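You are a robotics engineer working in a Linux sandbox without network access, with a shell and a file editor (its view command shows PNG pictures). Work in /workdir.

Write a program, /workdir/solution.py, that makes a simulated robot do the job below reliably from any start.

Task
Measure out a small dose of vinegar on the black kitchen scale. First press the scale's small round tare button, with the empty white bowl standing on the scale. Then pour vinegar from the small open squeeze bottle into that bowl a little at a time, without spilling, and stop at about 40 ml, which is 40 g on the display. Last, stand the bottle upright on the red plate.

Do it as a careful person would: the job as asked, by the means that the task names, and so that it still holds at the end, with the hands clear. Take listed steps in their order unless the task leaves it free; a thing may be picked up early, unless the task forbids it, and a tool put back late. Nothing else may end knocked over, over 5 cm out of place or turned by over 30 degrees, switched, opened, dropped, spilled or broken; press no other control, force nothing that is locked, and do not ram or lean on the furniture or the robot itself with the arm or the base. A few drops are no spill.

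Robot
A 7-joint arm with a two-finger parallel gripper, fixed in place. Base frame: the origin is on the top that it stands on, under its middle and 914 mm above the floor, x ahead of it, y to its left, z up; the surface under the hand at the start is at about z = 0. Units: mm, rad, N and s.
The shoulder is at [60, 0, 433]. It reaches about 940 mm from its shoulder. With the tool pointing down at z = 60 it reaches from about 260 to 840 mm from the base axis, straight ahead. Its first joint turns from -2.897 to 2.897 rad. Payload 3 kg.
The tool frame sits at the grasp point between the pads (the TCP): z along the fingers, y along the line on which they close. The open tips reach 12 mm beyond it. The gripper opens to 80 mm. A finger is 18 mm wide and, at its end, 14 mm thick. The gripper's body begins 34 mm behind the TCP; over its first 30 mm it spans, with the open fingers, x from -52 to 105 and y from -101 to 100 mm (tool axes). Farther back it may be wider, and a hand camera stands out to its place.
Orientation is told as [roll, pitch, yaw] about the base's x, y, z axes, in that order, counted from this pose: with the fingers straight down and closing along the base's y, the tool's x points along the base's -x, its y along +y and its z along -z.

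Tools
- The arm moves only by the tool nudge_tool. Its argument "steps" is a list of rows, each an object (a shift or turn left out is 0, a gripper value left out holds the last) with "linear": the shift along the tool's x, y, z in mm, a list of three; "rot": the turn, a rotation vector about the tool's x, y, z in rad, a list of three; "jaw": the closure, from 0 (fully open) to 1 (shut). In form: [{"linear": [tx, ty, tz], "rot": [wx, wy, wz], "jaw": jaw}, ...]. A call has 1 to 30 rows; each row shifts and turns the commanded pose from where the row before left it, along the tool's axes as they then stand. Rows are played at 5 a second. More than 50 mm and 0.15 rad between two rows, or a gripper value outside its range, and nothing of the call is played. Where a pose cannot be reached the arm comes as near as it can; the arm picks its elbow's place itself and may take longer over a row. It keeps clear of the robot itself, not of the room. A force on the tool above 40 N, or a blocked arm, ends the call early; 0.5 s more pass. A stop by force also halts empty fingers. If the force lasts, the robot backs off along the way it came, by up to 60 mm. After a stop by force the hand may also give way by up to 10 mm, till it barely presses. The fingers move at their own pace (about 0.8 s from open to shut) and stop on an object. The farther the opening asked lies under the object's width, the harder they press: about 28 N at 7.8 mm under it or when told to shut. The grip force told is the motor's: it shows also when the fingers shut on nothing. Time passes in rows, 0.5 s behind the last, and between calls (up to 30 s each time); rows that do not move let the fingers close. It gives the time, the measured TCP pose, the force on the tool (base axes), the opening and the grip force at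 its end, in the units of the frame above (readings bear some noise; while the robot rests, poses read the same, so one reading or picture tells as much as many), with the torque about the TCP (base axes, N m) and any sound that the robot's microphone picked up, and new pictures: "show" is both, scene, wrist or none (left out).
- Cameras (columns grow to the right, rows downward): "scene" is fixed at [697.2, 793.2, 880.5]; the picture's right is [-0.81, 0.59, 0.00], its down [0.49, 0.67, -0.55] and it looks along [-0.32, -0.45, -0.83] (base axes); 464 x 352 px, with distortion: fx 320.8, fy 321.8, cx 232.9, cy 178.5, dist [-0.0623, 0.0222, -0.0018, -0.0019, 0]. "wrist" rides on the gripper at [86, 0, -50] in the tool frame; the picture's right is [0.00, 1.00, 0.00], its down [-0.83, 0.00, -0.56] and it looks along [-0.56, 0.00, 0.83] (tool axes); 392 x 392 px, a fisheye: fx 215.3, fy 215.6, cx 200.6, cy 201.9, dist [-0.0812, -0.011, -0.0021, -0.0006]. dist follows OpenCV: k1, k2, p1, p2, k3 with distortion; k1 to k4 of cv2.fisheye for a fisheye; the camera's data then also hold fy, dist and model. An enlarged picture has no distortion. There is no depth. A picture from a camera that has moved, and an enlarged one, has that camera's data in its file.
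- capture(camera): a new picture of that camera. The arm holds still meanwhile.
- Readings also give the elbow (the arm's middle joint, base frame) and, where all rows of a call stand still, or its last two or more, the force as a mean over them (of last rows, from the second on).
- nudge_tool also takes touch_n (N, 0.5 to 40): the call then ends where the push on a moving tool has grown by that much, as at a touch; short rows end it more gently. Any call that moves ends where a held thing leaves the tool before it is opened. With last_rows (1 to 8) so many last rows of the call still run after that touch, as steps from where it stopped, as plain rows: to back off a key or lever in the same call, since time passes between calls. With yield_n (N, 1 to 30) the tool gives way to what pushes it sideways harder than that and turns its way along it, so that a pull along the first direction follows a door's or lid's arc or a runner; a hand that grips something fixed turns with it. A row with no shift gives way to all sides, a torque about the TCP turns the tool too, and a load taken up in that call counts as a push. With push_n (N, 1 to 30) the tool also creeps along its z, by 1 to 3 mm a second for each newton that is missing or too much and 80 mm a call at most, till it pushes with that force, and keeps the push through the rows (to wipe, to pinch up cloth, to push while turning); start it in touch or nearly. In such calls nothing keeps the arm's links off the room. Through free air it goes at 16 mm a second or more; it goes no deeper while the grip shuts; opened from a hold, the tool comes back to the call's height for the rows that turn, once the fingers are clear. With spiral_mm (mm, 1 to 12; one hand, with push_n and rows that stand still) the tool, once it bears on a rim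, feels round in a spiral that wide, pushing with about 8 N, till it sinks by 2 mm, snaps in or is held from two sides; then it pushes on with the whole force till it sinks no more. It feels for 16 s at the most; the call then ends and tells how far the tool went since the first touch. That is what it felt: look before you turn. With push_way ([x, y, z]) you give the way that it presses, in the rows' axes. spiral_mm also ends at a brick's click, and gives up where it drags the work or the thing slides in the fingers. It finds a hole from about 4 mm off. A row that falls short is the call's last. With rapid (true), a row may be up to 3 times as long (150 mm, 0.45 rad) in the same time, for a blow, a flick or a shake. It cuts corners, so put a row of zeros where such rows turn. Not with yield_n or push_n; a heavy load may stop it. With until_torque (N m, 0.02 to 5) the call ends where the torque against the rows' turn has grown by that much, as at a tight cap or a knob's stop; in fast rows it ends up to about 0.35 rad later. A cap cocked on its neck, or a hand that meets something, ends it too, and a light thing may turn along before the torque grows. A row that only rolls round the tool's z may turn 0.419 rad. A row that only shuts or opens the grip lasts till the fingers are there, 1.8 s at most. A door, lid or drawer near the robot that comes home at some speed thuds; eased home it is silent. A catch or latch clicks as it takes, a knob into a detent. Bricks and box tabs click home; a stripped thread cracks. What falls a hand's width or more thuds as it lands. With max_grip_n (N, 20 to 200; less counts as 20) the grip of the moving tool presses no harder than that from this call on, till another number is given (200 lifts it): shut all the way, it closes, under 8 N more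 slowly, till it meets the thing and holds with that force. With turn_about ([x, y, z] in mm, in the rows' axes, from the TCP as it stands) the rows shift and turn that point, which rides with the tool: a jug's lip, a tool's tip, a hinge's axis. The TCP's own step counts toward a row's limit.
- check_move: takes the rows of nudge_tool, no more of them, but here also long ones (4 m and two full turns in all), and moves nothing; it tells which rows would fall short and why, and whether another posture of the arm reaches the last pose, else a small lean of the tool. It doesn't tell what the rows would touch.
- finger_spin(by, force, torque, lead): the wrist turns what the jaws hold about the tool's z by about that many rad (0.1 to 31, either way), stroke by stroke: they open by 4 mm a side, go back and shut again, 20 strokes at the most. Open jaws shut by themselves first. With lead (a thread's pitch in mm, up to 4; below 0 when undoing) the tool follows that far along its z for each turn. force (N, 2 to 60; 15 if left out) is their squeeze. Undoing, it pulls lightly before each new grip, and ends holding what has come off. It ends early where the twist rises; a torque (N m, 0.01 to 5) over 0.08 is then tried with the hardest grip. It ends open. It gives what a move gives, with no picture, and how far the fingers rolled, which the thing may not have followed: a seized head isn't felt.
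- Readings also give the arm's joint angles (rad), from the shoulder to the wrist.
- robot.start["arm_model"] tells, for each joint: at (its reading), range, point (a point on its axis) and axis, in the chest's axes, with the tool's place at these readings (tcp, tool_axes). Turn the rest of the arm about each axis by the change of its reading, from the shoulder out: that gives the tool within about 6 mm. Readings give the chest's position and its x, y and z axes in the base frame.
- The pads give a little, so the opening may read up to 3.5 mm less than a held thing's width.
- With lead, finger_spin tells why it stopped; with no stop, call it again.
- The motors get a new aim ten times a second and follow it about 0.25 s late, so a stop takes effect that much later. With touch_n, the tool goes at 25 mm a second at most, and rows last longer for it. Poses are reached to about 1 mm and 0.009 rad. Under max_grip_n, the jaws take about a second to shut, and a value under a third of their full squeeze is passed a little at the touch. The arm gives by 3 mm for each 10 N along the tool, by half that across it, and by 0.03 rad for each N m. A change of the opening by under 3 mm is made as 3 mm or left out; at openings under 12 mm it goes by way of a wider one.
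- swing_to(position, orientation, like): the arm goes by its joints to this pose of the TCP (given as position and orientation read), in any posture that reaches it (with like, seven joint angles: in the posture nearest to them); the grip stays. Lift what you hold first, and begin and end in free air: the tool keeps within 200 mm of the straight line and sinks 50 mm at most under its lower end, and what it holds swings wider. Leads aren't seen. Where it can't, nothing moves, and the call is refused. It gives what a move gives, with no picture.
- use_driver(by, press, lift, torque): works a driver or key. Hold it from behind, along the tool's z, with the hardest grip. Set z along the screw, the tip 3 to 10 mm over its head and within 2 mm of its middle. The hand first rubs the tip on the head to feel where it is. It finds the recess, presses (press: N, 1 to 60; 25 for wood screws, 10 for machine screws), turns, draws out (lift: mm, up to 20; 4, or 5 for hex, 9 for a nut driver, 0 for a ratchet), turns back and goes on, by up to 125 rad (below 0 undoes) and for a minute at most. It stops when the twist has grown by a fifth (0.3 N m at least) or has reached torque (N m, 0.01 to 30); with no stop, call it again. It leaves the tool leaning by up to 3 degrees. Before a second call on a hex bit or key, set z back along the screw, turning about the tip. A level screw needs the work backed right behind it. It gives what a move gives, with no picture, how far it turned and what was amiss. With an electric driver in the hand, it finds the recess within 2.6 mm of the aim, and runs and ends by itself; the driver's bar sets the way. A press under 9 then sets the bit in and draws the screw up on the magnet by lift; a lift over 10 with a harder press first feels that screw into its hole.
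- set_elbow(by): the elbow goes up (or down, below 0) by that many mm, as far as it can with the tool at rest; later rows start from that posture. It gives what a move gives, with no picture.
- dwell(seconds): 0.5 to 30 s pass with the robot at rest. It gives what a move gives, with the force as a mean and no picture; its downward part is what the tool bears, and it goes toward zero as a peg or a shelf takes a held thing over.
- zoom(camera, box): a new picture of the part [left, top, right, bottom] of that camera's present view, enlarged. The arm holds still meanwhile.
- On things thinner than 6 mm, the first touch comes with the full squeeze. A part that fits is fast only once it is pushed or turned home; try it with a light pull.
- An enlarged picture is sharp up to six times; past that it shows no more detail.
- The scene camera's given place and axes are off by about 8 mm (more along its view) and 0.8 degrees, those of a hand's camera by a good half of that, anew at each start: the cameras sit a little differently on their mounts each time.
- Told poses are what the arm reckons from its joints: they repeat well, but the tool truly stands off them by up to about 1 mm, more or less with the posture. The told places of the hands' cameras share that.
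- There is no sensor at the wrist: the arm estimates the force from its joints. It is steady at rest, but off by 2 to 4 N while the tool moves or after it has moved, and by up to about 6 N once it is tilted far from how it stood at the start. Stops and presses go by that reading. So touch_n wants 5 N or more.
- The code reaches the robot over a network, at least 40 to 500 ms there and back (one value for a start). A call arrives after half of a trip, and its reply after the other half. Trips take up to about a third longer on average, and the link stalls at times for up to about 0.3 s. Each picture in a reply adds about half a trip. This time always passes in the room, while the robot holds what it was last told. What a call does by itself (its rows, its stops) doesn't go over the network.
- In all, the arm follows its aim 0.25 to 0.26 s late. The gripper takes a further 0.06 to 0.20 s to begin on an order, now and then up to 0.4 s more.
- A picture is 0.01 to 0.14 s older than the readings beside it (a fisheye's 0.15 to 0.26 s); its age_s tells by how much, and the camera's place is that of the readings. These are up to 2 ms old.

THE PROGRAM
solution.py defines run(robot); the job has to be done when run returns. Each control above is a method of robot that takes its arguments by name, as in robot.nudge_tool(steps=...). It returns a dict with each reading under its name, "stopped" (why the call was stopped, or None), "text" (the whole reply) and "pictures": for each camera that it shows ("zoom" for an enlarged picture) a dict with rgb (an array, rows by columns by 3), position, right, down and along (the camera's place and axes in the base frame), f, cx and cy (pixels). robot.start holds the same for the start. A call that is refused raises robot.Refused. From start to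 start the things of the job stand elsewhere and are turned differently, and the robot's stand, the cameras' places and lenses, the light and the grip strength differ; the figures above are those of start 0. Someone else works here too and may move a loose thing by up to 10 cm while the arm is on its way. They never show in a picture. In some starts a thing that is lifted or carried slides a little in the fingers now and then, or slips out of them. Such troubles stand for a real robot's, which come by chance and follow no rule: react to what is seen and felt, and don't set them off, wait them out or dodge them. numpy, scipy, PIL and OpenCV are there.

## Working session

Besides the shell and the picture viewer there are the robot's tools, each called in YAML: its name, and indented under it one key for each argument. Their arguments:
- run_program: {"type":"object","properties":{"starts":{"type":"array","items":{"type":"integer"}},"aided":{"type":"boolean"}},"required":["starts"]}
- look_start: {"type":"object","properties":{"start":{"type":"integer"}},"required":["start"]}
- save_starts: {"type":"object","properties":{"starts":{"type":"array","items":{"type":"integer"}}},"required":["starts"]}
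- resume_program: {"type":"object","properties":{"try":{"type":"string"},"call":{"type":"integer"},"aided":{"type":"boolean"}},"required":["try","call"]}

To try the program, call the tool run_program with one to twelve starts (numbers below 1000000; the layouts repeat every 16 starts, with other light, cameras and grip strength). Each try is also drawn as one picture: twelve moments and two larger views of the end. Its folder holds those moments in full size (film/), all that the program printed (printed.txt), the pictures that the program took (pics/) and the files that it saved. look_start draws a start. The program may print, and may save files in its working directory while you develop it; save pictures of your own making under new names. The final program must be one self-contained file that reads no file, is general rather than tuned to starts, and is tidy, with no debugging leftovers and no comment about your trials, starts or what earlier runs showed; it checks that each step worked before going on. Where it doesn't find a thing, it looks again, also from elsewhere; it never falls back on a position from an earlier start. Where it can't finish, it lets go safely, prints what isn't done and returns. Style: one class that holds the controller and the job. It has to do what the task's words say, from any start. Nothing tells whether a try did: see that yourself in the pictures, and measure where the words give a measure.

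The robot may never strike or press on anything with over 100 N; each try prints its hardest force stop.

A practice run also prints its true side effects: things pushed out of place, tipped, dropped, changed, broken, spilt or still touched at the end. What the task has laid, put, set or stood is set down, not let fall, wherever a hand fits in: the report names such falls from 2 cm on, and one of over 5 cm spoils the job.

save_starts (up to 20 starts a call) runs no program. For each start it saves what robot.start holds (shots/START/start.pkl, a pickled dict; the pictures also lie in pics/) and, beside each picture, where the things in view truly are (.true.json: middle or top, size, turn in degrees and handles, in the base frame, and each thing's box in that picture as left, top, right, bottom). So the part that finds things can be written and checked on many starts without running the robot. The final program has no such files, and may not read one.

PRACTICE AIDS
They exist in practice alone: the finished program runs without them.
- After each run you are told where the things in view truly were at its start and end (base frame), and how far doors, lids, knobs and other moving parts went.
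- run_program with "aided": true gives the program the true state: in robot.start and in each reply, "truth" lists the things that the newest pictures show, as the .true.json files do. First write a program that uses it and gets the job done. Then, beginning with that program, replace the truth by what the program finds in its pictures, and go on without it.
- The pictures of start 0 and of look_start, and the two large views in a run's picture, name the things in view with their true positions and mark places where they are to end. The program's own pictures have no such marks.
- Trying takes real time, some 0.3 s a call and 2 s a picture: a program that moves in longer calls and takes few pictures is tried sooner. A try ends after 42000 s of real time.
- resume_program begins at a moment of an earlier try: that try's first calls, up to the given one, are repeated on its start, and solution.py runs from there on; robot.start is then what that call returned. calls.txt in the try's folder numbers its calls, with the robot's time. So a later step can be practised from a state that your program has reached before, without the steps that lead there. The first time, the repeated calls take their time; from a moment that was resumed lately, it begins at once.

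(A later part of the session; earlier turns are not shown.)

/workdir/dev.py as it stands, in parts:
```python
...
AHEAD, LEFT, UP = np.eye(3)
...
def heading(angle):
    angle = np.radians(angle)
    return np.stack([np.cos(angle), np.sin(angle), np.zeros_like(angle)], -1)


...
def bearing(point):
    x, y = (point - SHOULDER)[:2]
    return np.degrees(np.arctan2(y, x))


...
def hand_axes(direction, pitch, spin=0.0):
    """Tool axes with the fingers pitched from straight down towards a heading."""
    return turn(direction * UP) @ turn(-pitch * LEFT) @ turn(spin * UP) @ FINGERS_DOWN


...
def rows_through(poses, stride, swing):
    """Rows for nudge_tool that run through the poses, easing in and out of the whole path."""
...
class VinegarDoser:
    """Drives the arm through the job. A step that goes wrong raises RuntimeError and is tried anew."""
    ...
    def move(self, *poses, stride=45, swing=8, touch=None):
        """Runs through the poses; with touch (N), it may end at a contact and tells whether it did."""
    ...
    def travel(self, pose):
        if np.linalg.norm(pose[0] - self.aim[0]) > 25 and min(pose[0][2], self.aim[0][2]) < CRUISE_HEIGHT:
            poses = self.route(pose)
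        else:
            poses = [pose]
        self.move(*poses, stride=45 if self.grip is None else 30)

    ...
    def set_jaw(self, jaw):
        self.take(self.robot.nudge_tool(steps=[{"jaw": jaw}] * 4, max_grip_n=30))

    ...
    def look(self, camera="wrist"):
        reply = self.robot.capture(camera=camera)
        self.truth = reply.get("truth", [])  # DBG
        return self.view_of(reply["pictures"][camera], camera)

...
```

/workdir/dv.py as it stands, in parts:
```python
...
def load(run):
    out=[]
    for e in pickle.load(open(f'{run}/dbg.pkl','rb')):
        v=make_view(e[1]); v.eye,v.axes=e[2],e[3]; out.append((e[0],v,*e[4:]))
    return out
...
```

View /workdir/runs/018_start25/film.png

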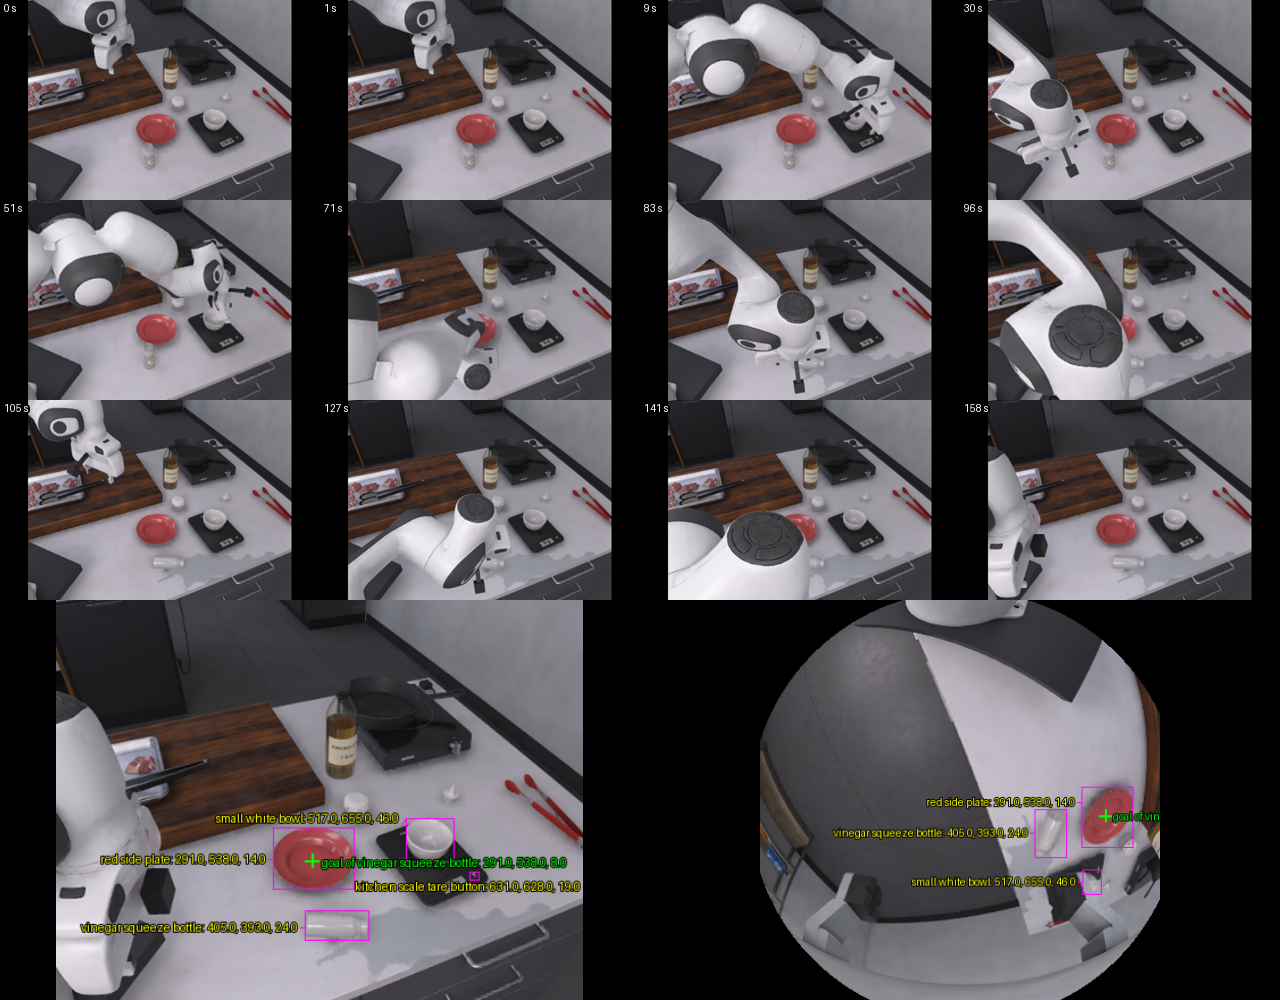

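```bash
cd /workdir && grep -H -B2 -A6 "left the tool" runs/*/printed.txt | cut -c1-230; ls runs | tail -50 | tr '\n' ' '; cat exp_slip.py; cat ed.py
```

```text
runs/016_start17/printed.txt-DBG bottle wrist 3 0.61 [384.5 455.8   0. ]
runs/016_start17/printed.txt-DBG grip 70 48.3 30.5
runs/016_start17/printed.txt:DBG move [386. 452. 193.] 62.8 0.3 stopped in row 6: the held thing left the tool; th [-0.269, 1.105, 0.969, 2.21, -0.049, 0.304, -1.719] [-1.2, -0.6, -1.5]
runs/016_start17/printed.txt-Trouble: the bottle has left the fingers
runs/016_start17/printed.txt-DBG bottle wrist 30 0.67 [382.6 454.6   0. ]
runs/016_start17/printed.txt-DBG plate 0.77 [116. 351.   0.]
runs/016_start17/printed.txt-DBG bottle wrist 30 0.66 [382.6 455.4   0. ]
runs/016_start17/printed.txt-DBG bottle wrist 3 0.56 [384.1 453.9   0. ]
runs/016_start17/printed.txt-DBG grip 70 47.4 31.0
--
runs/016_start2/printed.txt-DBG bottle wrist 3 0.66 [634.8 428.8   0. ]
runs/016_start2/printed.txt-DBG grip 70 47.7 27.5
runs/016_start2/printed.txt:DBG move [636. 425. 193.] 17.0 0.4 stopped in row 9: the held thing left the tool; th [-0.01, 0.977, 0.637, 1.6, 0.536, 0.667, -1.93] [-0.6, 0.4, 2.0]
runs/016_start2/printed.txt-Trouble: the bottle has left the fingers
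runs/016_start2/printed.txt-DBG bottle wrist 30 0.81 [640.  426.5   0. ]
runs/016_start2/printed.txt-DBG plate 0.54 [325. 254.   0.]
runs/016_start2/printed.txt-DBG bottle wrist 30 0.8 [640.4 427.2   0. ]
runs/016_start2/printed.txt-DBG bottle wrist 3 0.61 [640.4 427.2   0. ]
runs/016_start2/printed.txt-DBG grip 70 48.0 28.3
--
runs/017_start2/printed.txt-79.2 [636.5, 424.6, 83.4] 47.7 27.3 [0.6, 1.0, 2.3] None None [([635.0, 429.0, 58.0], 0)]
runs/017_start2/printed.txt-[1.9, 5.5, 8.7, 11.4, 13.3, 14.2, 14.2, 13.3, 11.4, 8.7, 5.5, 1.9]
runs/017_start2/printed.txt:82.3 [636.8, 425.0, 175.1] 24.4 0.1 [0.3, 0.6, -0.6] stopped in row 9: the held thing left the tool; the commanded pose is now the measured one None [([634.0, 432.0, 59.0], 1)]
runs/017_start2/printed.txt-clock: 82.3
runs/017_start2/printed.txt-position: [636.8, 425.0, 175.1]
runs/017_start2/printed.txt-orientation: [-0.009, -0.838, 1.873]
runs/017_start2/printed.txt-contact_force: [0.3, 0.6, -0.6]
runs/017_start2/printed.txt-moment: [0.03, 0.15, -0.07]
runs/017_start2/printed.txt-finger_gap: 24.4
--
runs/017_start2/printed.txt-chest position: [-0.0, 0.1, 432.9]
runs/017_start2/printed.txt-chest axes: [[1.0, 0.0, 0.0], [0.0, 1.0, 0.0], [0.0, 0.0, 1.0]]
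runs/017_start2/printed.txt:stopped in row 9: the held thing left the tool; the commanded pose is now the measured one
runs/017_start2/printed.txt-83.3 [636.7, 424.9, 175.3] 0.0 27.6 [0.3, 0.6, 0.2] None None [([635.0, 432.0, 59.0], 1)]
--
runs/018_start25/printed.txt-DBG bottle wrist 3 0.6 [333.5 369.4   0. ]
runs/018_start25/printed.txt-DBG grip 70 49.5 28.6
runs/018_start25/printed.txt:DBG move [336. 364. 193.] 20.1 0.4 stopped in row 9: the held thing left the tool; th [-0.457, 0.761, 1.1, 2.539, 0.606, 0.304, -2.218] [0.6, 0.6, 0.0]
runs/018_start25/printed.txt-Trouble: the bottle has left the fingers
runs/018_start25/printed.txt-DBG bottle wrist 30 0.08 [309.9 342.8   0. ]
runs/018_start25/printed.txt-DBG bottle wrist 30 0.14 [422.6 412.6   0. ]
runs/018_start25/printed.txt-DBG bottle scene 24 0.19 [412.1 509.6   0. ]
runs/018_start25/printed.txt-DBG bottle scene 24 0.14 [ 91.4 705.5   0. ]
runs/018_start25/printed.txt-DBG bottle scene 24 0.19 [389.5 353.1   0. ]
002_start6 003_start15 004_start31 007_start0 008_start0 009_start0 010_start1 010_start2 010_start3 010_start4 011_start3 012_start3 013_start3 014_start2 014_start4 014_start5 014_start6 014_start7 014_start8 015_start10 015_start11 015_start12 015_start13 015_start14 015_start2 015_start5 015_start9 016_start15 016_start16 016_start17 016_start18 016_start19 016_start2 016_start20 016_start21 016_start22 016_start23 017_start2 018_start25 018_start26 018_start28 018_start29 src=open('/workdir/dev.py').read()
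src=src[:src.index('def run(robot):')]+'''
def run(robot):
    d=VinegarDoser(robot)
    def show(r):
        b=[(t["centre"],t.get("tilt")) for t in r.get("truth",[]) if "vinegar" in t["name"]]
        print(r["clock"],r["position"],r["finger_gap"],r["finger_force"],r["contact_force"],r["stopped"],r.get("heard"),b)
    show(robot.start)
    rows=rows_through([d.pose,(d.pose[0]+110*UP,d.pose[1])],15,8); print([round(float(np.linalg.norm(r["linear"])),1) for r in rows])
    r=robot.nudge_tool(steps=rows,show="both"); show(r); print(r["text"][:900])
    r=robot.nudge_tool(steps=[{}],show="both"); show(r)
'''
open('/workdir/solution.py','w').write(src)
class Ed:
    def __init__(s): s.s=open('/workdir/solution.py').read()
    def rep(s,a,b,n=1):
        assert s.s.count(a)==n,(a,s.s.count(a)); s.s=s.s.replace(a,b)
    def between(s,a,b,new):
        i=s.s.index(a); j=s.s.index(b,i); s.s=s.s[:i]+new+s.s[j:]
    def save(s): open('/workdir/solution.py','w').write(s.s); compile(s.s,'solution.py','exec')
```

```bash
cd /workdir && python3 exp_slip.py && ls runs/018_start25/film runs/018_start25/pics | head -60
```

```text
runs/018_start25/film:
00_0s.png
01_1s.png
02_9s.png
03_30s.png
04_51s.png
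05_71s.png
06_83s.png
07_96s.png
08_105s.png
09_127s.png
10_141s.png
11_158s.png

runs/018_start25/pics:
000_scene.json
000_scene.png
000_wrist.json
000_wrist.png
001_scene.json
001_scene.png
002_wrist.json
002_wrist.png
003_scene.json
003_scene.png
004_scene.json
004_scene.png
005_scene.json
005_scene.png
006_zoom.json
006_zoom.png
007_scene.json
007_scene.png
009_wrist.json
009_wrist.png
012_zoom.json
012_zoom.png
015_zoom.json
015_zoom.png
018_zoom.json
018_zoom.png
019_wrist.json
019_wrist.png
022_zoom.json
022_zoom.png
023_wrist.json
023_wrist.png
024_zoom.json
024_zoom.png
025_scene.json
025_scene.png
026_zoom.json
026_zoom.png
028_zoom.json
028_zoom.png
032_zoom.json
032_zoom.png
038_zoom.json
038_zoom.png
041_zoom.json
```

resume_program:
  try: "018_start25"
  call: 44
  aided: true

```text
start 25: the program ran to its end; ended at 75 s after 4 calls; force stops 0; side effects: vinegar squeezer tipped; spilled 30 ml or g; something was spilt; picture: runs/019_start25/film.png
truly, at the start (base frame, mm): kitchen scale tare button middle [631.0, 628.0, 19.0], slid to -0.0 (shut 0.0, open 2.0); vinegar squeeze bottle middle [334.0, 370.0, 58.0], turned 67.0 degrees; small white bowl middle [517.0, 655.0, 46.0], turned 45.0 degrees; red side plate middle [291.0, 538.0, 14.0], turned 54.0 degrees; lid middle [223.0, 873.0, 264.0], turned 45.0 degrees; kitchen tongs middle [-140.0, 524.0, 98.0], turned 45.0 degrees; dial middle [325.0, 721.0, 48.0], turned to 0.0 degrees (shut 0.0, open 355.0); kitchen tongs arm middle [-162.0, 537.0, 98.0], turned to -0.0 degrees (shut 0.0, open 7.0); kitchen timer middle [325.0, 721.0, 17.0], turned 35.0 degrees; frying oil bottle middle [223.0, 873.0, 134.0], turned 45.0 degrees
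truly, at the end (base frame, mm): kitchen scale tare button middle [631.0, 628.0, 19.0], slid to -0.0 (shut 0.0, open 2.0); vinegar squeeze bottle middle [224.0, 368.0, 24.0], turned -139.0 degrees; small white bowl middle [517.0, 655.0, 46.0], turned 45.0 degrees; red side plate middle [291.0, 538.0, 14.0], turned 54.0 degrees; kitchen scale middle [530.0, 643.0, 9.0], turned 49.0 degrees; dial middle [325.0, 721.0, 48.0], turned to 0.0 degrees (shut 0.0, open 355.0); kitchen timer middle [325.0, 721.0, 17.0], turned 35.0 degrees
truly, parts that move: kitchen scale tare button slides from 0 (shut) to 2 (open) mm: -0 at the start, -0 to 1.9 on the way, -0 at the end; dial turns from 0 (shut) to 355 (open) degrees: 0 at the start, 0 to 0 on the way, 0 at the end; kitchen tongs arm turns from 0 (shut) to 7 (open) degrees: -0 at the start, -0 to -0 on the way, -0 at the end; pan unit top drawer slides from 0 (shut) to 460 (open) mm: 0 at the start, 0 to 0 on the way, 0 at the end
71.4 [336.0, 364.0, 83.1] 49.5 28.9 [0.9, 0.6, 0.7] None None [([332.0, 370.0, 58.0], 0)]
[1.9, 5.5, 8.7, 11.4, 13.3, 14.2, 14.2, 13.3, 11.4, 8.7, 5.5, 1.9]
74.1 [336.0, 364.0, 169.7] 22.8 0.0 [0.3, 1.3, -1.3] stopped in row 9: the held thing left the tool; the commanded pose is now the measured one None [([245.0, 386.0, 25.0], 90)]
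clock: 74.1
position: [336.0, 364.0, 169.7]
orientation: [0.0, -0.836, 2.148]
contact_force: [0.3, 1.3, -1.3]
moment: [0.1, 0.04, 0.06]
finger_gap: 22.8
finger_force: 0.0
joint angles: [-0.449, 0.77, 1.089, 2.536, 0.609, 0.3, -2.225]
elbow: [313.9, -41.1, 634.1]
joints allow a turn about the tool's z of: [4.712, -2.618]
chest position: [-0.1, 0.1, 433.2]
chest axes: [[1.0, 0.0, 0.0], [0.0, 1.0, 0.0], [0.0, 0.0, 1.0]]
stopped in row 9: the held thing left the tool; the commanded pose is now the measured one
75.2 [335.9, 364.0, 169.6] 0.0 19.5 [0.6, 1.5, -1.4] None None [([225.0, 369.0, 24.0], 91)]
```

```bash
cd /workdir && cp dev.py solution.py; for d in runs/01[4568]_*; do echo "== $d"; grep -E "DBG held|DBG truth|DBG grip|DBG set down" $d/printed.txt | cut -c1-90 | head -12; done | head -220
```

```text
== runs/014_start2
== runs/014_start4
DBG grip 70 48.4 24.0
DBG held 0.81 [46.1 -4.6  1.5 82.2] 48.4 67.3
   DBG truth [-4.6 -0.6 82.7] 0 0.1
DBG held 0.76 [48.  -6.5  1.5 83.8] 47.3 73.6
   DBG truth [-5.8  0.2 83.8] 2 0.1
DBG held 0.7 [46.9 -7.6  1.1 85.6] 47.3 115.0
   DBG truth [-8.2  0.2 85.2] 77 77.9
DBG held 0.74 [47.2 -8.8  1.1 84.1] 47.3 122.3
   DBG truth [-8.1 -0.3 85.7] 79 79.9
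DBG held 0.77 [48.  -8.4  1.1 84.5] 47.3 134.8
   DBG truth [-8.1 -0.7 85.4] 80 80.9
DBG held 0.79 [48.  -8.8  1.1 84.5] 47.3 142.3
== runs/014_start5
DBG grip 70 49.0 21.5
DBG held 0.74 [46.1 -2.8  1.1 82.2] 49.0 87.0
   DBG truth [-8.8  0.7 81.3] 0 0.4
DBG held 0.68 [45.8 -2.8  0.8 83. ] 49.0 93.9
   DBG truth [-8.9 -0.  81.8] 0 0.3
DBG held 0.77 [46.5 -2.4  1.1 81.9] 49.0 149.5
   DBG truth [-9.1  0.7 81.6] 76 76.2
DBG held 0.75 [46.9 -3.1  1.5 81.9] 49.0 160.9
   DBG truth [-9.1  0.6 82.2] 78 78.1
DBG held 0.78 [46.9 -2.8  0.4 82.2] 49.0 169.4
   DBG truth [-9.  -0.6 82.2] 80 80.1
DBG held 0.77 [46.1 -2.8  1.1 83. ] 49.0 181.2
== runs/014_start6
DBG grip 70 49.6 28.9
DBG held 0.64 [46.9 -7.2  0.  83.4] 49.6 67.2
   DBG truth [-6.1  0.2 81.9] 0 0.7
DBG held 0.61 [45.  -6.1  1.1 84.1] 49.6 72.4
   DBG truth [-6.6  0.9 81.5] 0 0.6
DBG held 0.72 [48.  -6.1  1.1 80.8] 49.6 111.5
   DBG truth [-6.1  0.5 82.1] 74 74.2
DBG held 0.75 [46.9 -6.1  0.8 83. ] 49.6 118.8
   DBG truth [-6.4  0.2 82.6] 76 76.0
DBG held 0.75 [48.  -6.1  0.8 80.4] 49.6 128.5
   DBG truth [-6.9  0.5 81.9] 78 78.3
DBG held 0.77 [46.9 -6.5  1.1 81.5] 49.3 135.8
== runs/014_start7
DBG grip 70 49.5 21.6
DBG held 0.74 [49.1 -2.8  0.8 81.5] 49.5 62.1
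   DBG truth [-3.  -0.  84.1] 0 0.3
DBG held 0.62 [48.4 -2.4  0.4 81.5] 49.5 68.0
   DBG truth [-2.8 -0.5 82.9] 0 0.3
DBG held 0.71 [49.1 -1.2  0.4 82.2] 49.5 100.7
   DBG truth [-2.8  1.  83.8] 76 76.1
DBG held 0.72 [49.5 -2.   0.8 83. ] 49.3 111.5
   DBG truth [-3.   0.6 84.7] 77 77.3
DBG held 0.79 [49.1 -1.6  0.4 82.6] 49.3 117.8
   DBG truth [-2.3  0.5 84.3] 79 79.3
DBG held 0.84 [49.1 -1.6  0.4 82.6] 49.3 124.2
== runs/014_start8
DBG grip 70 48.2 29.4
DBG held 0.68 [ 45.8 -10.2   0.   84.9] 48.2 71.7
   DBG truth [-7.3  2.  82.6] 0 0.3
DBG held 0.74 [ 46.5 -10.6  -0.4  84.9] 47.3 77.8
   DBG truth [-7.9  0.8 84.6] 1 2.2
DBG held 0.77 [ 48.  -12.5  -0.4  86. ] 47.3 120.3
   DBG truth [-10.7  -1.8  87.9] 75 75.8
DBG held 0.76 [ 47.2 -11.4  -0.4  86.4] 47.2 130.9
   DBG truth [-10.   -1.6  87.7] 77 77.5
DBG held 0.76 [ 47.2 -11.8  -0.8  86. ] 47.2 141.1
   DBG truth [-10.7  -2.   88. ] 79 79.8
DBG held 0.69 [ 47.2 -11.8  -0.4  86.4] 47.2 148.9
== runs/015_start10
DBG grip 70 49.4 33.2
   DBG truth [-4.3  0.3 81.9] 0 0.3
   DBG truth [-4.3  0.3 81.9] 0 0.2
   DBG truth [-5.9  0.1 82.5] 1 0.3
   DBG truth [-5.6 -0.4 82.2] 0 0.2
DBG set down [ 0.1  0.1 -0.2]
== runs/015_start11
DBG grip 70 49.0 30.0
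DBG held 0.69 [44.2 -5.4  1.1 84.9] 49.0 75.3
   DBG truth [-4.6  0.2 82.9] 0 0.4
   DBG truth [-4.8  0.2 82.5] 4 3.9
DBG held 0.66 [40.5 -8.8  0.4 83.8] 47.2 189.3
   DBG truth [-11.5  -0.3  82.7] 4 3.6
   DBG truth [-11.4   0.1  81.8] 0 7.3
DBG set down [ 0.7 -0.4  0.5]
== runs/015_start12
DBG grip 70 48.7 28.6
   DBG truth [-4.9  0.1 81.4] 0 0.1
   DBG truth [-4.9 -0.2 81.9] 0 0.4
   DBG truth [-5.4  0.4 81.9] 0 0.1
   DBG truth [-5.2  0.1 81.8] 0 0.1
DBG set down [-1.1  1.  -0.7]
== runs/015_start13
DBG grip 70 49.0 31.8
   DBG truth [-5.  -0.7 82.1] 0 0.1
   DBG truth [-4.9 -0.8 82.9] 0 0.3
   DBG truth [-5.2 -0.1 82.8] 0 0.3
   DBG truth [-5.9 -0.  82.6] 1 0.3
DBG set down [-0.4  0.8 -0.1]
== runs/015_start14
DBG grip 70 48.7 26.7
   DBG truth [-2.4 -0.5 83.3] 0 0.5
   DBG truth [-2.3 -0.7 82. ] 0 0.3
DBG held 0.63 [43.9 -4.6  0.8 84.9] 47.5 188.6
   DBG truth [-4.1 -0.8 82.6] 2 0.1
   DBG truth [-3.9 -1.2 83.7] 2 4.0
DBG set down [ 1.1 -0.4 -1.2]
== runs/015_start2
== runs/015_start5
DBG grip 70 49.0 21.1
   DBG truth [-5.3  0.5 82.4] 0 0.2
   DBG truth [-5.2 -0.4 81.4] 0 0.3
   DBG truth [-5.2  0.4 82.7] 0 0.4
   DBG truth [-5.2  0.5 81.8] 0 0.4
DBG set down [-0.6  1.1 -0.6]
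== runs/015_start9
DBG grip 70 49.5 31.4
   DBG truth [-3.6  0.2 83.8] 0 0.3
   DBG truth [-3.5  0.1 83.8] 0 0.4
   DBG truth [-4.3  0.5 83.8] 0 0.3
   DBG truth [-3.8 -0.3 82.9] 0 0.3
DBG set down [-0.9  0.4  0.9]
== runs/016_start15
DBG grip 70 49.1 25.0
   DBG truth [-2.5 -0.7 83.1] 0 0.2
   DBG truth [-2.6 -0.6 81.8] 0 0.1
   DBG truth [-2.8 -0.1 82.9] 0 0.2
   DBG truth [-2.8 -0.3 82.2] 0 0.2
DBG set down [-0.5  0.3 -0.4]
== runs/016_start16
DBG grip 70 49.4 24.6
   DBG truth [-5.3  0.9 83.4] 0 0.3
   DBG truth [-5.7  0.6 82.2] 0 0.5
   DBG truth [-6.7  0.4 83.7] 1 0.3
   DBG truth [-5.5 -0.3 83.4] 1 0.3
DBG set down [-0.5 -0.3  1. ]
== runs/016_start17
DBG grip 70 48.3 30.5
DBG grip 70 47.4 31.0
   DBG truth [-2.9  0.4 81.5] 0 0.1
   DBG truth [-3.9  0.3 82.4] 0 0.1
   DBG truth [-3.9  0.5 82.8] 1 0.2
   DBG truth [-4.4 -0.7 82.6] 1 0.2
DBG set down [-0.3  0.4  0.2]
== runs/016_start18
DBG grip 70 47.9 27.0
   DBG truth [-2.7  0.3 82.8] 0 0.1
   DBG truth [-2.8 -0.5 83. ] 0 0.3
   DBG truth [-3.1 -0.5 83.2] 0 0.1
   DBG truth [-2.8  0.2 82.6] 0 0.1
DBG set down [ 0.8 -0.7  0.5]
== runs/016_start19
DBG grip 70 48.9 25.7
   DBG truth [-4.4  0.5 83. ] 0 0.4
   DBG truth [-4.1  0.8 82.7] 1 0.5
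DBG held 0.59 [43.1 -4.6  0.  84.9] 48.9 114.7
   DBG truth [-4.8  0.5 82.5] 78 78.0
DBG held 0.67 [49.1 -5.4  0.4 83.4] 48.8 133.1
   DBG truth [-4.4  0.7 83. ] 80 79.8
   DBG truth [-4.4  0.2 82.7] 2 1.0
   DBG truth [-4.3  0.4 82.7] 2 1.1
DBG set down [1.  0.2 0.1]
== runs/016_start2
DBG grip 70 47.7 27.5
DBG grip 70 48.0 28.3
   DBG truth [-5.5  0.1 82.8] 0 0.2
   DBG truth [-5.3  0.3 82.8] 0 0.2
   DBG truth [-6.2 -0.1 82.5] 0 0.2
   DBG truth [-5.9 -0.5 82.3] 0 0.2
DBG set down [-0.2 -0.   0.2]
== runs/016_start20
DBG grip 70 48.5 25.0
   DBG truth [-4.  -0.4 82.6] 0 0.2
   DBG truth [-5.4  0.2 82.9] 1 0.1
DBG held 0.63 [46.9 -8.8 -0.4 84.1] 47.2 114.4
   DBG truth [-9.  -0.3 85.6] 76 78.1
DBG held 0.63 [41.6 -8.   0.  84.9] 47.2 170.7
   DBG truth [-11.3   0.1  85.6] 82 87.6
DBG held 0.6 [ 43.9 -12.1  -0.8  89.8] 47.2 199.2
   DBG truth [-11.5  -0.   88.2] 0 6.5
   DBG truth [-11.1   0.4  89.4] 2 4.5
DBG set down [-0.2 -0.   0.7]
== runs/016_start21
DBG grip 70 49.3 23.1
   DBG truth [-4.2 -0.  84. ] 0 0.4
   DBG truth [-3.8  0.9 83. ] 0 0.3
   DBG truth [-4.2 -0.1 84. ] 0 0.2
   DBG truth [-4.4  0.3 83.2] 0 0.2
DBG set down [ 0.7 -0.7  1. ]
== runs/016_start22
DBG grip 70 49.5 29.7
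   DBG truth [-4.4 -0.2 81.6] 0 0.2
   DBG truth [-4.1 -0.6 81.5] 0 0.2
   DBG truth [-4.2 -0.1 81.7] 0 0.1
   DBG truth [-4.2 -0.5 81.4] 0 0.2
DBG set down [-1.   0.1 -1.3]
== runs/016_start23
DBG grip 70 49.4 28.7
   DBG truth [-2.5 -0.3 82.1] 0 0.1
   DBG truth [-2.8 -0.5 84.4] 1 0.2
   DBG truth [-3.8 -0.8 83.9] 1 0.1
   DBG truth [-4.3 -0.8 83.8] 1 0.1
DBG set down [-0.8  0.4  1.1]
== runs/018_start25
DBG grip 70 49.5 28.6
== runs/018_start26
DBG grip 70 49.5 28.2
   DBG truth [-3.4  0.4 83. ] 0 0.2
   DBG truth [-3.2  0.1 82.7] 0 0.1
   DBG truth [-4.3  0.1 82. ] 0 0.1
DBG set down [-0.2  0.9 -0.4]
DBG grip 70 49.5 28.4
   DBG truth [-3.8  0.4 82.7] 0 0.4
   DBG truth [-4.2  0.5 82.3] 0 0.2
   DBG truth [-3.8 -0.5 82.1] 0 0.2
   DBG truth [-4.  -0.2 82.3] 0 0.2
DBG set down [-0.1  0.5 -0.1]
== runs/018_start28
DBG grip 70 48.8 23.4
   DBG truth [-4.3  0.7 82.9] 1 0.2
   DBG truth [-4.2  0.  82. ] 1 0.2
   DBG truth [-4.7 -0.2 82.1] 1 0.3
   DBG truth [-4.6  0.6 82.5] 1 0.3
```

```bash
cd /workdir && cat > exp_grip.py <<'EOF'
import sys
pitch,ahead,up,spin=map(float,sys.argv[1:5])
src=open('/workdir/dev.py').read()
src=src[:src.index('def run(robot):')]+f'''
def run(robot):
    np.set_printoptions(suppress=True, precision=2, legacy="1.25")
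    d=VinegarDoser(robot)
    def show(r):
        b=[(t["centre"],t.get("tilt")) for t in r.get("truth",[]) if "vinegar" in t["name"]]
        print(r["clock"],r["position"],r["finger_gap"],r["finger_force"],r["contact_force"],(r["stopped"] or "")[:40],r.get("heard"),b)
    foot=np.array([t["centre"] for t in d.truth if "vinegar" in t["name"]][0])*[1,1,0]
    direction=bearing(foot)+70
    position=foot+{ahead}*heading(direction)+{up}*UP
    axes=hand_axes(direction,{pitch},{spin})
    d.travel((position-85*axes[:,2]+20*UP,axes))
    d.move((position-50*axes[:,2],axes),stride=20)
    d.move((position,axes),stride=5,touch=7)
    d.set_jaw(1.0)
    show(robot.capture(camera="wrist"))
    rows=rows_through([d.aim,(d.aim[0]+110*UP,d.aim[1])],15,8)
    r=robot.nudge_tool(steps=rows,show="both"); show(r)
    r=robot.nudge_tool(steps=[{{}}],show="both"); show(r)
'''
open('/workdir/solution.py','w').write(src)
EOF
python3 exp_grip.py 58 0 79 0
```

```text
(no output)
```

resume_program:
  try: "018_start25"
  call: 39
  aided: true

```text
start 25: the program crashed; ended at 73 s after 7 calls; force stops 0; side effects: vinegar squeezer is still touched; picture: runs/020_start25/film.png
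truly, at the start (base frame, mm): kitchen scale tare button middle [631.0, 628.0, 19.0], slid to -0.0 (shut 0.0, open 2.0); vinegar squeeze bottle middle [334.0, 370.0, 58.0], turned 67.0 degrees; small white bowl middle [517.0, 655.0, 46.0], turned 45.0 degrees; red side plate middle [291.0, 538.0, 14.0], turned 54.0 degrees; lid middle [223.0, 873.0, 264.0], turned 45.0 degrees; kitchen tongs middle [-140.0, 524.0, 98.0], turned 45.0 degrees; dial middle [325.0, 721.0, 48.0], turned to 0.0 degrees (shut 0.0, open 355.0); kitchen tongs arm middle [-162.0, 537.0, 98.0], turned to -0.0 degrees (shut 0.0, open 7.0); kitchen timer middle [325.0, 721.0, 17.0], turned 35.0 degrees; frying oil bottle middle [223.0, 873.0, 134.0], turned 45.0 degrees
truly, at the end (base frame, mm): kitchen scale tare button middle [631.0, 628.0, 19.0], slid to -0.0 (shut 0.0, open 2.0); vinegar squeeze bottle middle [334.0, 370.0, 58.0], turned 67.0 degrees; small white bowl middle [517.0, 655.0, 46.0], turned 45.0 degrees; red side plate middle [291.0, 538.0, 14.0], turned 54.0 degrees; kitchen scale middle [530.0, 643.0, 9.0], turned 49.0 degrees; dial middle [325.0, 721.0, 48.0], turned to 0.0 degrees (shut 0.0, open 355.0); kitchen timer middle [325.0, 721.0, 17.0], turned 35.0 degrees
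truly, parts that move: kitchen scale tare button slides from 0 (shut) to 2 (open) mm: -0 at the start, -0 to 1.9 on the way, -0 at the end; dial turns from 0 (shut) to 355 (open) degrees: 0 at the start, 0 to 0 on the way, 0 at the end; kitchen tongs arm turns from 0 (shut) to 7 (open) degrees: -0 at the start, -0 to -0 on the way, -0 at the end; pan unit top drawer slides from 0 (shut) to 460 (open) mm: 0 at the start, 0 to 0 on the way, 0 at the end
Traceback (most recent call last):
  File "solution.py", line 861, in run
    show(robot.capture(camera="wrist"))
    ~~~~^^^^^^^^^^^^^^^^^^^^^^^^^^^^^^^
  File "solution.py", line 852, in show
    print(r["clock"],r["position"],r["finger_gap"],r["finger_force"],r["contact_force"],(r["stopped"] or "")[:40],r.get("heard"),b)
          ~^^^^^^^^^
KeyError: 'clock'
```

```bash
cd /workdir && sed -i 's/show(robot.capture(camera="wrist"))/show(d.readings)/' exp_grip.py && python3 exp_grip.py 58 0 79 0
```

```text
(no output)
```

resume_program:
  try: "018_start25"
  call: 39
  aided: true

```text
start 25: the program ran to its end; ended at 77 s after 8 calls; force stops 0; side effects: vinegar squeezer is still touched; picture: runs/021_start25/film.png
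truly, at the start (base frame, mm): kitchen scale tare button middle [631.0, 628.0, 19.0], slid to -0.0 (shut 0.0, open 2.0); vinegar squeeze bottle middle [334.0, 370.0, 58.0], turned 67.0 degrees; small white bowl middle [517.0, 655.0, 46.0], turned 45.0 degrees; red side plate middle [291.0, 538.0, 14.0], turned 54.0 degrees; lid middle [223.0, 873.0, 264.0], turned 45.0 degrees; kitchen tongs middle [-140.0, 524.0, 98.0], turned 45.0 degrees; dial middle [325.0, 721.0, 48.0], turned to 0.0 degrees (shut 0.0, open 355.0); kitchen tongs arm middle [-162.0, 537.0, 98.0], turned to -0.0 degrees (shut 0.0, open 7.0); kitchen timer middle [325.0, 721.0, 17.0], turned 35.0 degrees; frying oil bottle middle [223.0, 873.0, 134.0], turned 45.0 degrees
truly, at the end (base frame, mm): kitchen scale tare button middle [631.0, 628.0, 19.0], slid to -0.0 (shut 0.0, open 2.0); vinegar squeeze bottle middle [333.0, 371.0, 168.0], turned 67.0 degrees; small white bowl middle [517.0, 655.0, 46.0], turned 45.0 degrees; red side plate middle [291.0, 538.0, 14.0], turned 54.0 degrees; dial middle [325.0, 721.0, 48.0], turned to 0.0 degrees (shut 0.0, open 355.0); kitchen scale middle [530.0, 643.0, 9.0], turned 49.0 degrees; kitchen timer middle [325.0, 721.0, 17.0], turned 35.0 degrees
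truly, parts that move: kitchen scale tare button slides from 0 (shut) to 2 (open) mm: -0 at the start, -0 to -0 on the way, -0 at the end; dial turns from 0 (shut) to 355 (open) degrees: 0 at the start, 0 to 0 on the way, 0 at the end; kitchen tongs arm turns from 0 (shut) to 7 (open) degrees: -0 at the start, -0 to -0 on the way, -0 at the end
72.8 [334.1, 369.9, 78.5] 49.5 29.3 [1.1, -0.3, 1.4]  None [([334.0, 371.0, 58.0], 0)]
75.9 [333.7, 370.0, 188.6] 49.5 28.4 [-0.6, 1.6, -1.8]  None [([333.0, 371.0, 168.0], 0)]
76.9 [333.6, 370.0, 188.5] 49.5 28.9 [-0.7, 1.6, -1.8]  None [([333.0, 371.0, 168.0], 0)]
```

```bash
cd /workdir && python3 exp_grip.py 48 -5 83 0; head -50 runs/016_start2/calls.txt | tail -14 | tr '\n' ';'; echo; head -50 runs/016_start17/calls.txt | tail -18 | tr '\n' ';'
```

```text
37 69.2 s zoom;38 71.9 s nudge_tool;39 72.1 s zoom;40 76.7 s nudge_tool;41 79.2 s nudge_tool;42 81.5 s nudge_tool;43 83.6 s nudge_tool;44 85.5 s nudge_tool;45 87.6 s nudge_tool;46 87.8 s zoom;47 88.1 s capture;48 88.4 s check_move;49 90.1 s nudge_tool;50 90.3 s zoom;
33 70.6 s zoom;34 73.6 s nudge_tool;35 74.2 s zoom;36 79.2 s nudge_tool;37 81.3 s nudge_tool;38 83.3 s nudge_tool;39 85.7 s nudge_tool;40 87.8 s nudge_tool;41 90.2 s nudge_tool;42 90.6 s zoom;43 91.4 s capture;44 92.1 s check_move;45 94.1 s nudge_tool;46 94.6 s zoom;47 97.6 s nudge_tool;48 98.0 s zoom;49 103.0 s nudge_tool;50 105.4 s nudge_tool;
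```

resume_program:
  try: "018_start25"
  call: 39
  aided: true

```text
start 25: the program ran to its end; ended at 76 s after 8 calls; force stops 0; side effects: vinegar squeezer is still touched; picture: runs/022_start25/film.png
truly, at the start (base frame, mm): kitchen scale tare button middle [631.0, 628.0, 19.0], slid to -0.0 (shut 0.0, open 2.0); vinegar squeeze bottle middle [334.0, 370.0, 58.0], turned 67.0 degrees; small white bowl middle [517.0, 655.0, 46.0], turned 45.0 degrees; red side plate middle [291.0, 538.0, 14.0], turned 54.0 degrees; lid middle [223.0, 873.0, 264.0], turned 45.0 degrees; kitchen tongs middle [-140.0, 524.0, 98.0], turned 45.0 degrees; dial middle [325.0, 721.0, 48.0], turned to 0.0 degrees (shut 0.0, open 355.0); kitchen tongs arm middle [-162.0, 537.0, 98.0], turned to -0.0 degrees (shut 0.0, open 7.0); kitchen timer middle [325.0, 721.0, 17.0], turned 35.0 degrees; frying oil bottle middle [223.0, 873.0, 134.0], turned 45.0 degrees
truly, at the end (base frame, mm): kitchen scale tare button middle [631.0, 628.0, 19.0], slid to -0.0 (shut 0.0, open 2.0); vinegar squeeze bottle middle [333.0, 370.0, 169.0], turned 67.0 degrees; small white bowl middle [517.0, 655.0, 46.0], turned 45.0 degrees; red side plate middle [291.0, 538.0, 14.0], turned 54.0 degrees; kitchen scale middle [530.0, 643.0, 9.0], turned 49.0 degrees; dial middle [325.0, 721.0, 48.0], turned to 0.0 degrees (shut 0.0, open 355.0); kitchen timer middle [325.0, 721.0, 17.0], turned 35.0 degrees
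truly, parts that move: kitchen scale tare button slides from 0 (shut) to 2 (open) mm: -0 at the start, -0 to -0 on the way, -0 at the end; dial turns from 0 (shut) to 355 (open) degrees: 0 at the start, 0 to 0 on the way, 0 at the end; kitchen tongs arm turns from 0 (shut) to 7 (open) degrees: -0 at the start, -0 to -0 on the way, -0 at the end
71.8 [336.5, 365.1, 82.4] 49.5 28.9 [0.4, 0.4, 0.6]  None [([334.0, 370.0, 58.0], 0)]
74.8 [336.3, 365.3, 193.0] 49.5 28.9 [1.9, 2.0, -1.3]  None [([333.0, 370.0, 169.0], 0)]
75.9 [336.3, 365.2, 192.8] 49.5 28.6 [1.9, 2.1, -1.1]  None [([333.0, 370.0, 169.0], 0)]
```

```bash
cd /workdir && python3 - <<'EOF'
s=open('exp_grip.py').read()
s=s.replace('''    foot=np.array([t["centre"] for t in d.truth if "vinegar" in t["name"]][0])*[1,1,0]''','''    d.look("scene")
    foot=np.array([t["centre"] for t in d.truth if "vinegar" in t["name"]][0])*[1,1,0]''')
open('exp_grip.py','w').write(s)
EOF
python3 exp_grip.py 48 -5 83 0
```

```text
(no output)
```

run_program:
  starts: [2,17,25]
  aided: true

```text
start 2: the program ran to its end; ended at 22 s after 10 calls; force stops 0; side effects: vinegar squeezer is still touched; picture: runs/023_start2/film.png
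truly, at the start (base frame, mm): kitchen scale tare button middle [667.0, 593.0, 19.0], slid to -0.0 (shut 0.0, open 2.0); vinegar squeeze bottle middle [634.0, 429.0, 58.0], turned 146.0 degrees; small white bowl middle [552.0, 620.0, 46.0], turned 45.0 degrees; red side plate middle [325.0, 251.0, 14.0], turned 106.0 degrees
truly, at the end (base frame, mm): kitchen scale tare button middle [667.0, 593.0, 19.0], slid to -0.0 (shut 0.0, open 2.0); vinegar squeeze bottle middle [633.0, 430.0, 168.0], turned 143.0 degrees; small white bowl middle [552.0, 620.0, 46.0], turned 45.0 degrees; red side plate middle [325.0, 251.0, 14.0], turned 106.0 degrees; kitchen scale middle [566.0, 608.0, 9.0], turned 49.0 degrees; dial middle [361.0, 686.0, 48.0], turned to 0.0 degrees (shut 0.0, open 355.0); kitchen timer middle [361.0, 686.0, 17.0], turned 35.0 degrees
truly, parts that move: kitchen scale tare button slides from 0 (shut) to 2 (open) mm: -0 at the start, -0 to -0 on the way, -0 at the end; dial turns from 0 (shut) to 355 (open) degrees: 0 at the start, 0 to 0 on the way, 0 at the end; pan unit top drawer slides from 0 (shut) to 460 (open) mm: 0 at the start, 0 to 0 on the way, 0 at the end
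17.6 [634.5, 425.5, 83.2] 47.7 26.9 [0.8, -0.3, 1.9]  None [([634.0, 429.0, 58.0], 0)]
20.7 [634.7, 425.3, 193.6] 47.2 25.7 [0.6, 1.4, -0.3]  None [([633.0, 430.0, 169.0], 1)]
21.8 [634.7, 425.3, 193.3] 47.2 26.0 [0.6, 1.4, -0.3]  None [([633.0, 430.0, 168.0], 1)]

start 17: the program ran to its end; ended at 26 s after 10 calls; force stops 0; side effects: vinegar squeezer is still touched; picture: runs/023_start17/film.png
truly, at the start (base frame, mm): kitchen scale tare button middle [631.0, 629.0, 19.0], slid to -0.0 (shut 0.0, open 2.0); vinegar squeeze bottle middle [384.0, 456.0, 58.0], turned -170.0 degrees; small white bowl middle [517.0, 655.0, 46.0], turned 45.0 degrees; red side plate middle [113.0, 352.0, 14.0], turned -170.0 degrees
truly, at the end (base frame, mm): kitchen scale tare button middle [631.0, 629.0, 19.0], slid to -0.0 (shut 0.0, open 2.0); vinegar squeeze bottle middle [383.0, 457.0, 169.0], turned -166.0 degrees; small white bowl middle [517.0, 655.0, 46.0], turned 45.0 degrees; red side plate middle [113.0, 352.0, 14.0], turned -170.0 degrees; kitchen scale middle [530.0, 643.0, 9.0], turned 49.0 degrees; dial middle [325.0, 721.0, 48.0], turned to 0.0 degrees (shut 0.0, open 355.0); kitchen timer middle [325.0, 721.0, 17.0], turned 35.0 degrees
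truly, parts that move: kitchen scale tare button slides from 0 (shut) to 2 (open) mm: -0 at the start, -0 to -0 on the way, -0 at the end; dial turns from 0 (shut) to 355 (open) degrees: 0 at the start, 0 to 0 on the way, 0 at the end; pan unit top drawer slides from 0 (shut) to 460 (open) mm: 0 at the start, 0 to 0 on the way, 0 at the end
20.2 [386.9, 451.6, 82.5] 48.3 30.9 [-0.6, 0.0, 1.7]  None [([384.0, 456.0, 58.0], 0)]
23.6 [386.6, 451.5, 193.1] 47.7 28.5 [-0.6, 1.2, -3.9]  None [([383.0, 457.0, 169.0], 1)]
25.2 [386.8, 451.5, 193.0] 47.7 28.4 [-0.5, 1.3, -3.8]  None [([383.0, 457.0, 169.0], 1)]

start 25: the program ran to its end; ended at 22 s after 10 calls; force stops 0; side effects: vinegar squeezer is still touched; picture: runs/023_start25/film.png
truly, at the start (base frame, mm): kitchen scale tare button middle [631.0, 628.0, 19.0], slid to -0.0 (shut 0.0, open 2.0); vinegar squeeze bottle middle [334.0, 370.0, 58.0], turned 67.0 degrees; small white bowl middle [517.0, 655.0, 46.0], turned 45.0 degrees; red side plate middle [291.0, 538.0, 14.0], turned 54.0 degrees; lid middle [223.0, 873.0, 264.0], turned 45.0 degrees; kitchen tongs middle [-140.0, 524.0, 98.0], turned 45.0 degrees; dial middle [325.0, 721.0, 48.0], turned to 0.0 degrees (shut 0.0, open 355.0); kitchen tongs arm middle [-162.0, 537.0, 98.0], turned to -0.0 degrees (shut 0.0, open 7.0); kitchen timer middle [325.0, 721.0, 17.0], turned 35.0 degrees; frying oil bottle middle [223.0, 873.0, 134.0], turned 45.0 degrees
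truly, at the end (base frame, mm): kitchen scale tare button middle [631.0, 628.0, 19.0], slid to -0.0 (shut 0.0, open 2.0); vinegar squeeze bottle middle [333.0, 370.0, 168.0], turned 67.0 degrees; small white bowl middle [517.0, 655.0, 46.0], turned 45.0 degrees; red side plate middle [291.0, 538.0, 14.0], turned 54.0 degrees; dial middle [325.0, 721.0, 48.0], turned to 0.0 degrees (shut 0.0, open 355.0); kitchen scale middle [530.0, 643.0, 9.0], turned 49.0 degrees; kitchen timer middle [325.0, 721.0, 17.0], turned 35.0 degrees
truly, parts that move: kitchen scale tare button slides from 0 (shut) to 2 (open) mm: -0 at the start, -0 to -0 on the way, -0 at the end; dial turns from 0 (shut) to 355 (open) degrees: 0 at the start, 0 to 0 on the way, 0 at the end; kitchen tongs arm turns from 0 (shut) to 7 (open) degrees: -0 at the start, -0 to -0 on the way, -0 at the end
17.3 [336.5, 365.5, 83.0] 49.5 29.1 [-0.6, 1.5, 0.0]  None [([333.0, 370.0, 58.0], 0)]
20.4 [336.1, 365.5, 193.0] 49.5 29.2 [-0.8, 2.5, -0.9]  None [([333.0, 370.0, 168.0], 0)]
21.4 [336.0, 365.6, 192.9] 49.5 28.9 [-1.0, 2.6, -1.0]  None [([333.0, 370.0, 168.0], 0)]
```

```bash
cd /workdir && cp dev.py solution.py && cat t4.py | head -20; python3 - <<'EOF'
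import pickle,json,glob,numpy as np
def b(p): return round(float(np.degrees(np.arctan2(p[1],p[0]-60)))), round(float(np.hypot(p[1],p[0]-60)))
for s in range(16):
    st=pickle.load(open(f'shots/{s}/start.pkl','rb'))
    T={}
    for f in glob.glob(f'shots/{s}/**/*.true.json',recursive=True):
        j=json.load(open(f)); j=j if isinstance(j,list) else j.get('things',j)
        for t in j: T[t['name']]=t['centre']
    print(s,st['position'],b(st['position']),{k[:12]:b(v) for k,v in T.items() if any(w in k for w in('vinegar','bowl','plate'))})
EOF
```

```text
from vis import *
import pickle,json,time,sys
def truth(i):
    T={}
    for c in ['wrist','scene']:
        for t in json.load(open(f'shots/{i}/pics/000_{c}.true.json'))['things']: T[t['name']]=t
    return T
if __name__=='__main__':
  for i in range(56):
    d=pickle.load(open(f'shots/{i}/start.pkl','rb')); T=truth(i)
    v=make_view(d['pictures']['scene']); t0=time.time()
    P=in_reach(v,5)
    e=lambda p,n: np.linalg.norm(p[:2]-T[n]['centre'][:2])
    f=find_scales(v,P); 
    s=f'{i:2d} scale {f[0][1]:.2f} {f[0][2]:.2f} e{e(f[0][5],"small white bowl"):3.0f} yaw{np.degrees(f[0][4]):4.0f} | {f[0][0]:.2f}/{f[1][0]:.2f}'
    f=peaks(P,plate_score(v,P),2,150); s+=f' plate {f[0][0]:.2f} e{e(f[0][1],"red side plate"):3.0f} / {f[-1][0]:.2f}'
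    P=in_reach(v,4)
    f=peaks(P,bottle_score(v,P),4,40); s+=' bottle '+' '.join(f'{a:.2f}({e(p,"vinegar squeeze bottle"):.0f})' for a,p in f)
    print(s,f'{time.time()-t0:.1f}s',flush=True)
0 [294.6, 433.8, 320.3] (62, 493) {'vinegar sque': (40, 642), 'small white ': (55, 799), 'red side pla': (49, 431)}
1 [-38.5, 467.9, 346.6] (102, 478) {'vinegar sque': (55, 559), 'small white ': (55, 799), 'red side pla': (81, 356)}
2 [473.3, 107.6, 373.6] (15, 427) {'vinegar sque': (37, 717), 'small white ': (52, 791), 'red side pla': (43, 365)}
3 [369.9, 343.6, 316.6] (48, 463) {'vinegar sque': (41, 522), 'small white ': (55, 799), 'red side pla': (68, 475)}
4 [183.3, 420.8, 315.9] (74, 438) {'vinegar sque': (44, 396), 'small white ': (57, 700), 'red side pla': (89, 329)}
5 [410.2, -259.0, 318.4] (-36, 436) {'vinegar sque': (-1, 400), 'small white ': (8, 726), 'red side pla': (22, 443)}
6 [278.3, 392.8, 377.5] (61, 449) {'vinegar sque': (40, 616), 'small white ': (55, 799), 'red side pla': (51, 399)}
7 [509.4, 232.8, 340.1] (27, 506) {'vinegar sque': (42, 500), 'small white ': (55, 799), 'red side pla': (65, 544)}
8 [333.5, 275.2, 361.3] (45, 388) {'vinegar sque': (43, 528), 'small white ': (55, 799), 'red side pla': (70, 524)}
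9 [3.0, 392.1, 332.6] (98, 396) {'vinegar sque': (53, 460), 'small white ': (55, 799), 'red side pla': (67, 585)}
10 [420.9, 257.6, 383.0] (36, 443) {'vinegar sque': (43, 543), 'small white ': (57, 700), 'red side pla': (63, 439)}
11 [431.1, 313.6, 381.2] (40, 486) {'vinegar sque': (39, 436), 'small white ': (57, 700), 'red side pla': (60, 465)}
12 [17.1, 440.8, 396.3] (96, 443) {'vinegar sque': (40, 569), 'small white ': (55, 799), 'red side pla': (61, 540)}
13 [310.7, 319.8, 348.4] (52, 406) {'vinegar sque': (-9, 392), 'small white ': (8, 676), 'red side pla': (16, 457)}
14 [450.9, 323.8, 305.2] (40, 508) {'vinegar sque': (55, 500), 'small white ': (55, 799), 'red side pla': (67, 380)}
15 [173.9, 439.0, 349.1] (75, 454) {'vinegar sque': (53, 522), 'small white ': (55, 799), 'red side pla': (56, 340)}
```

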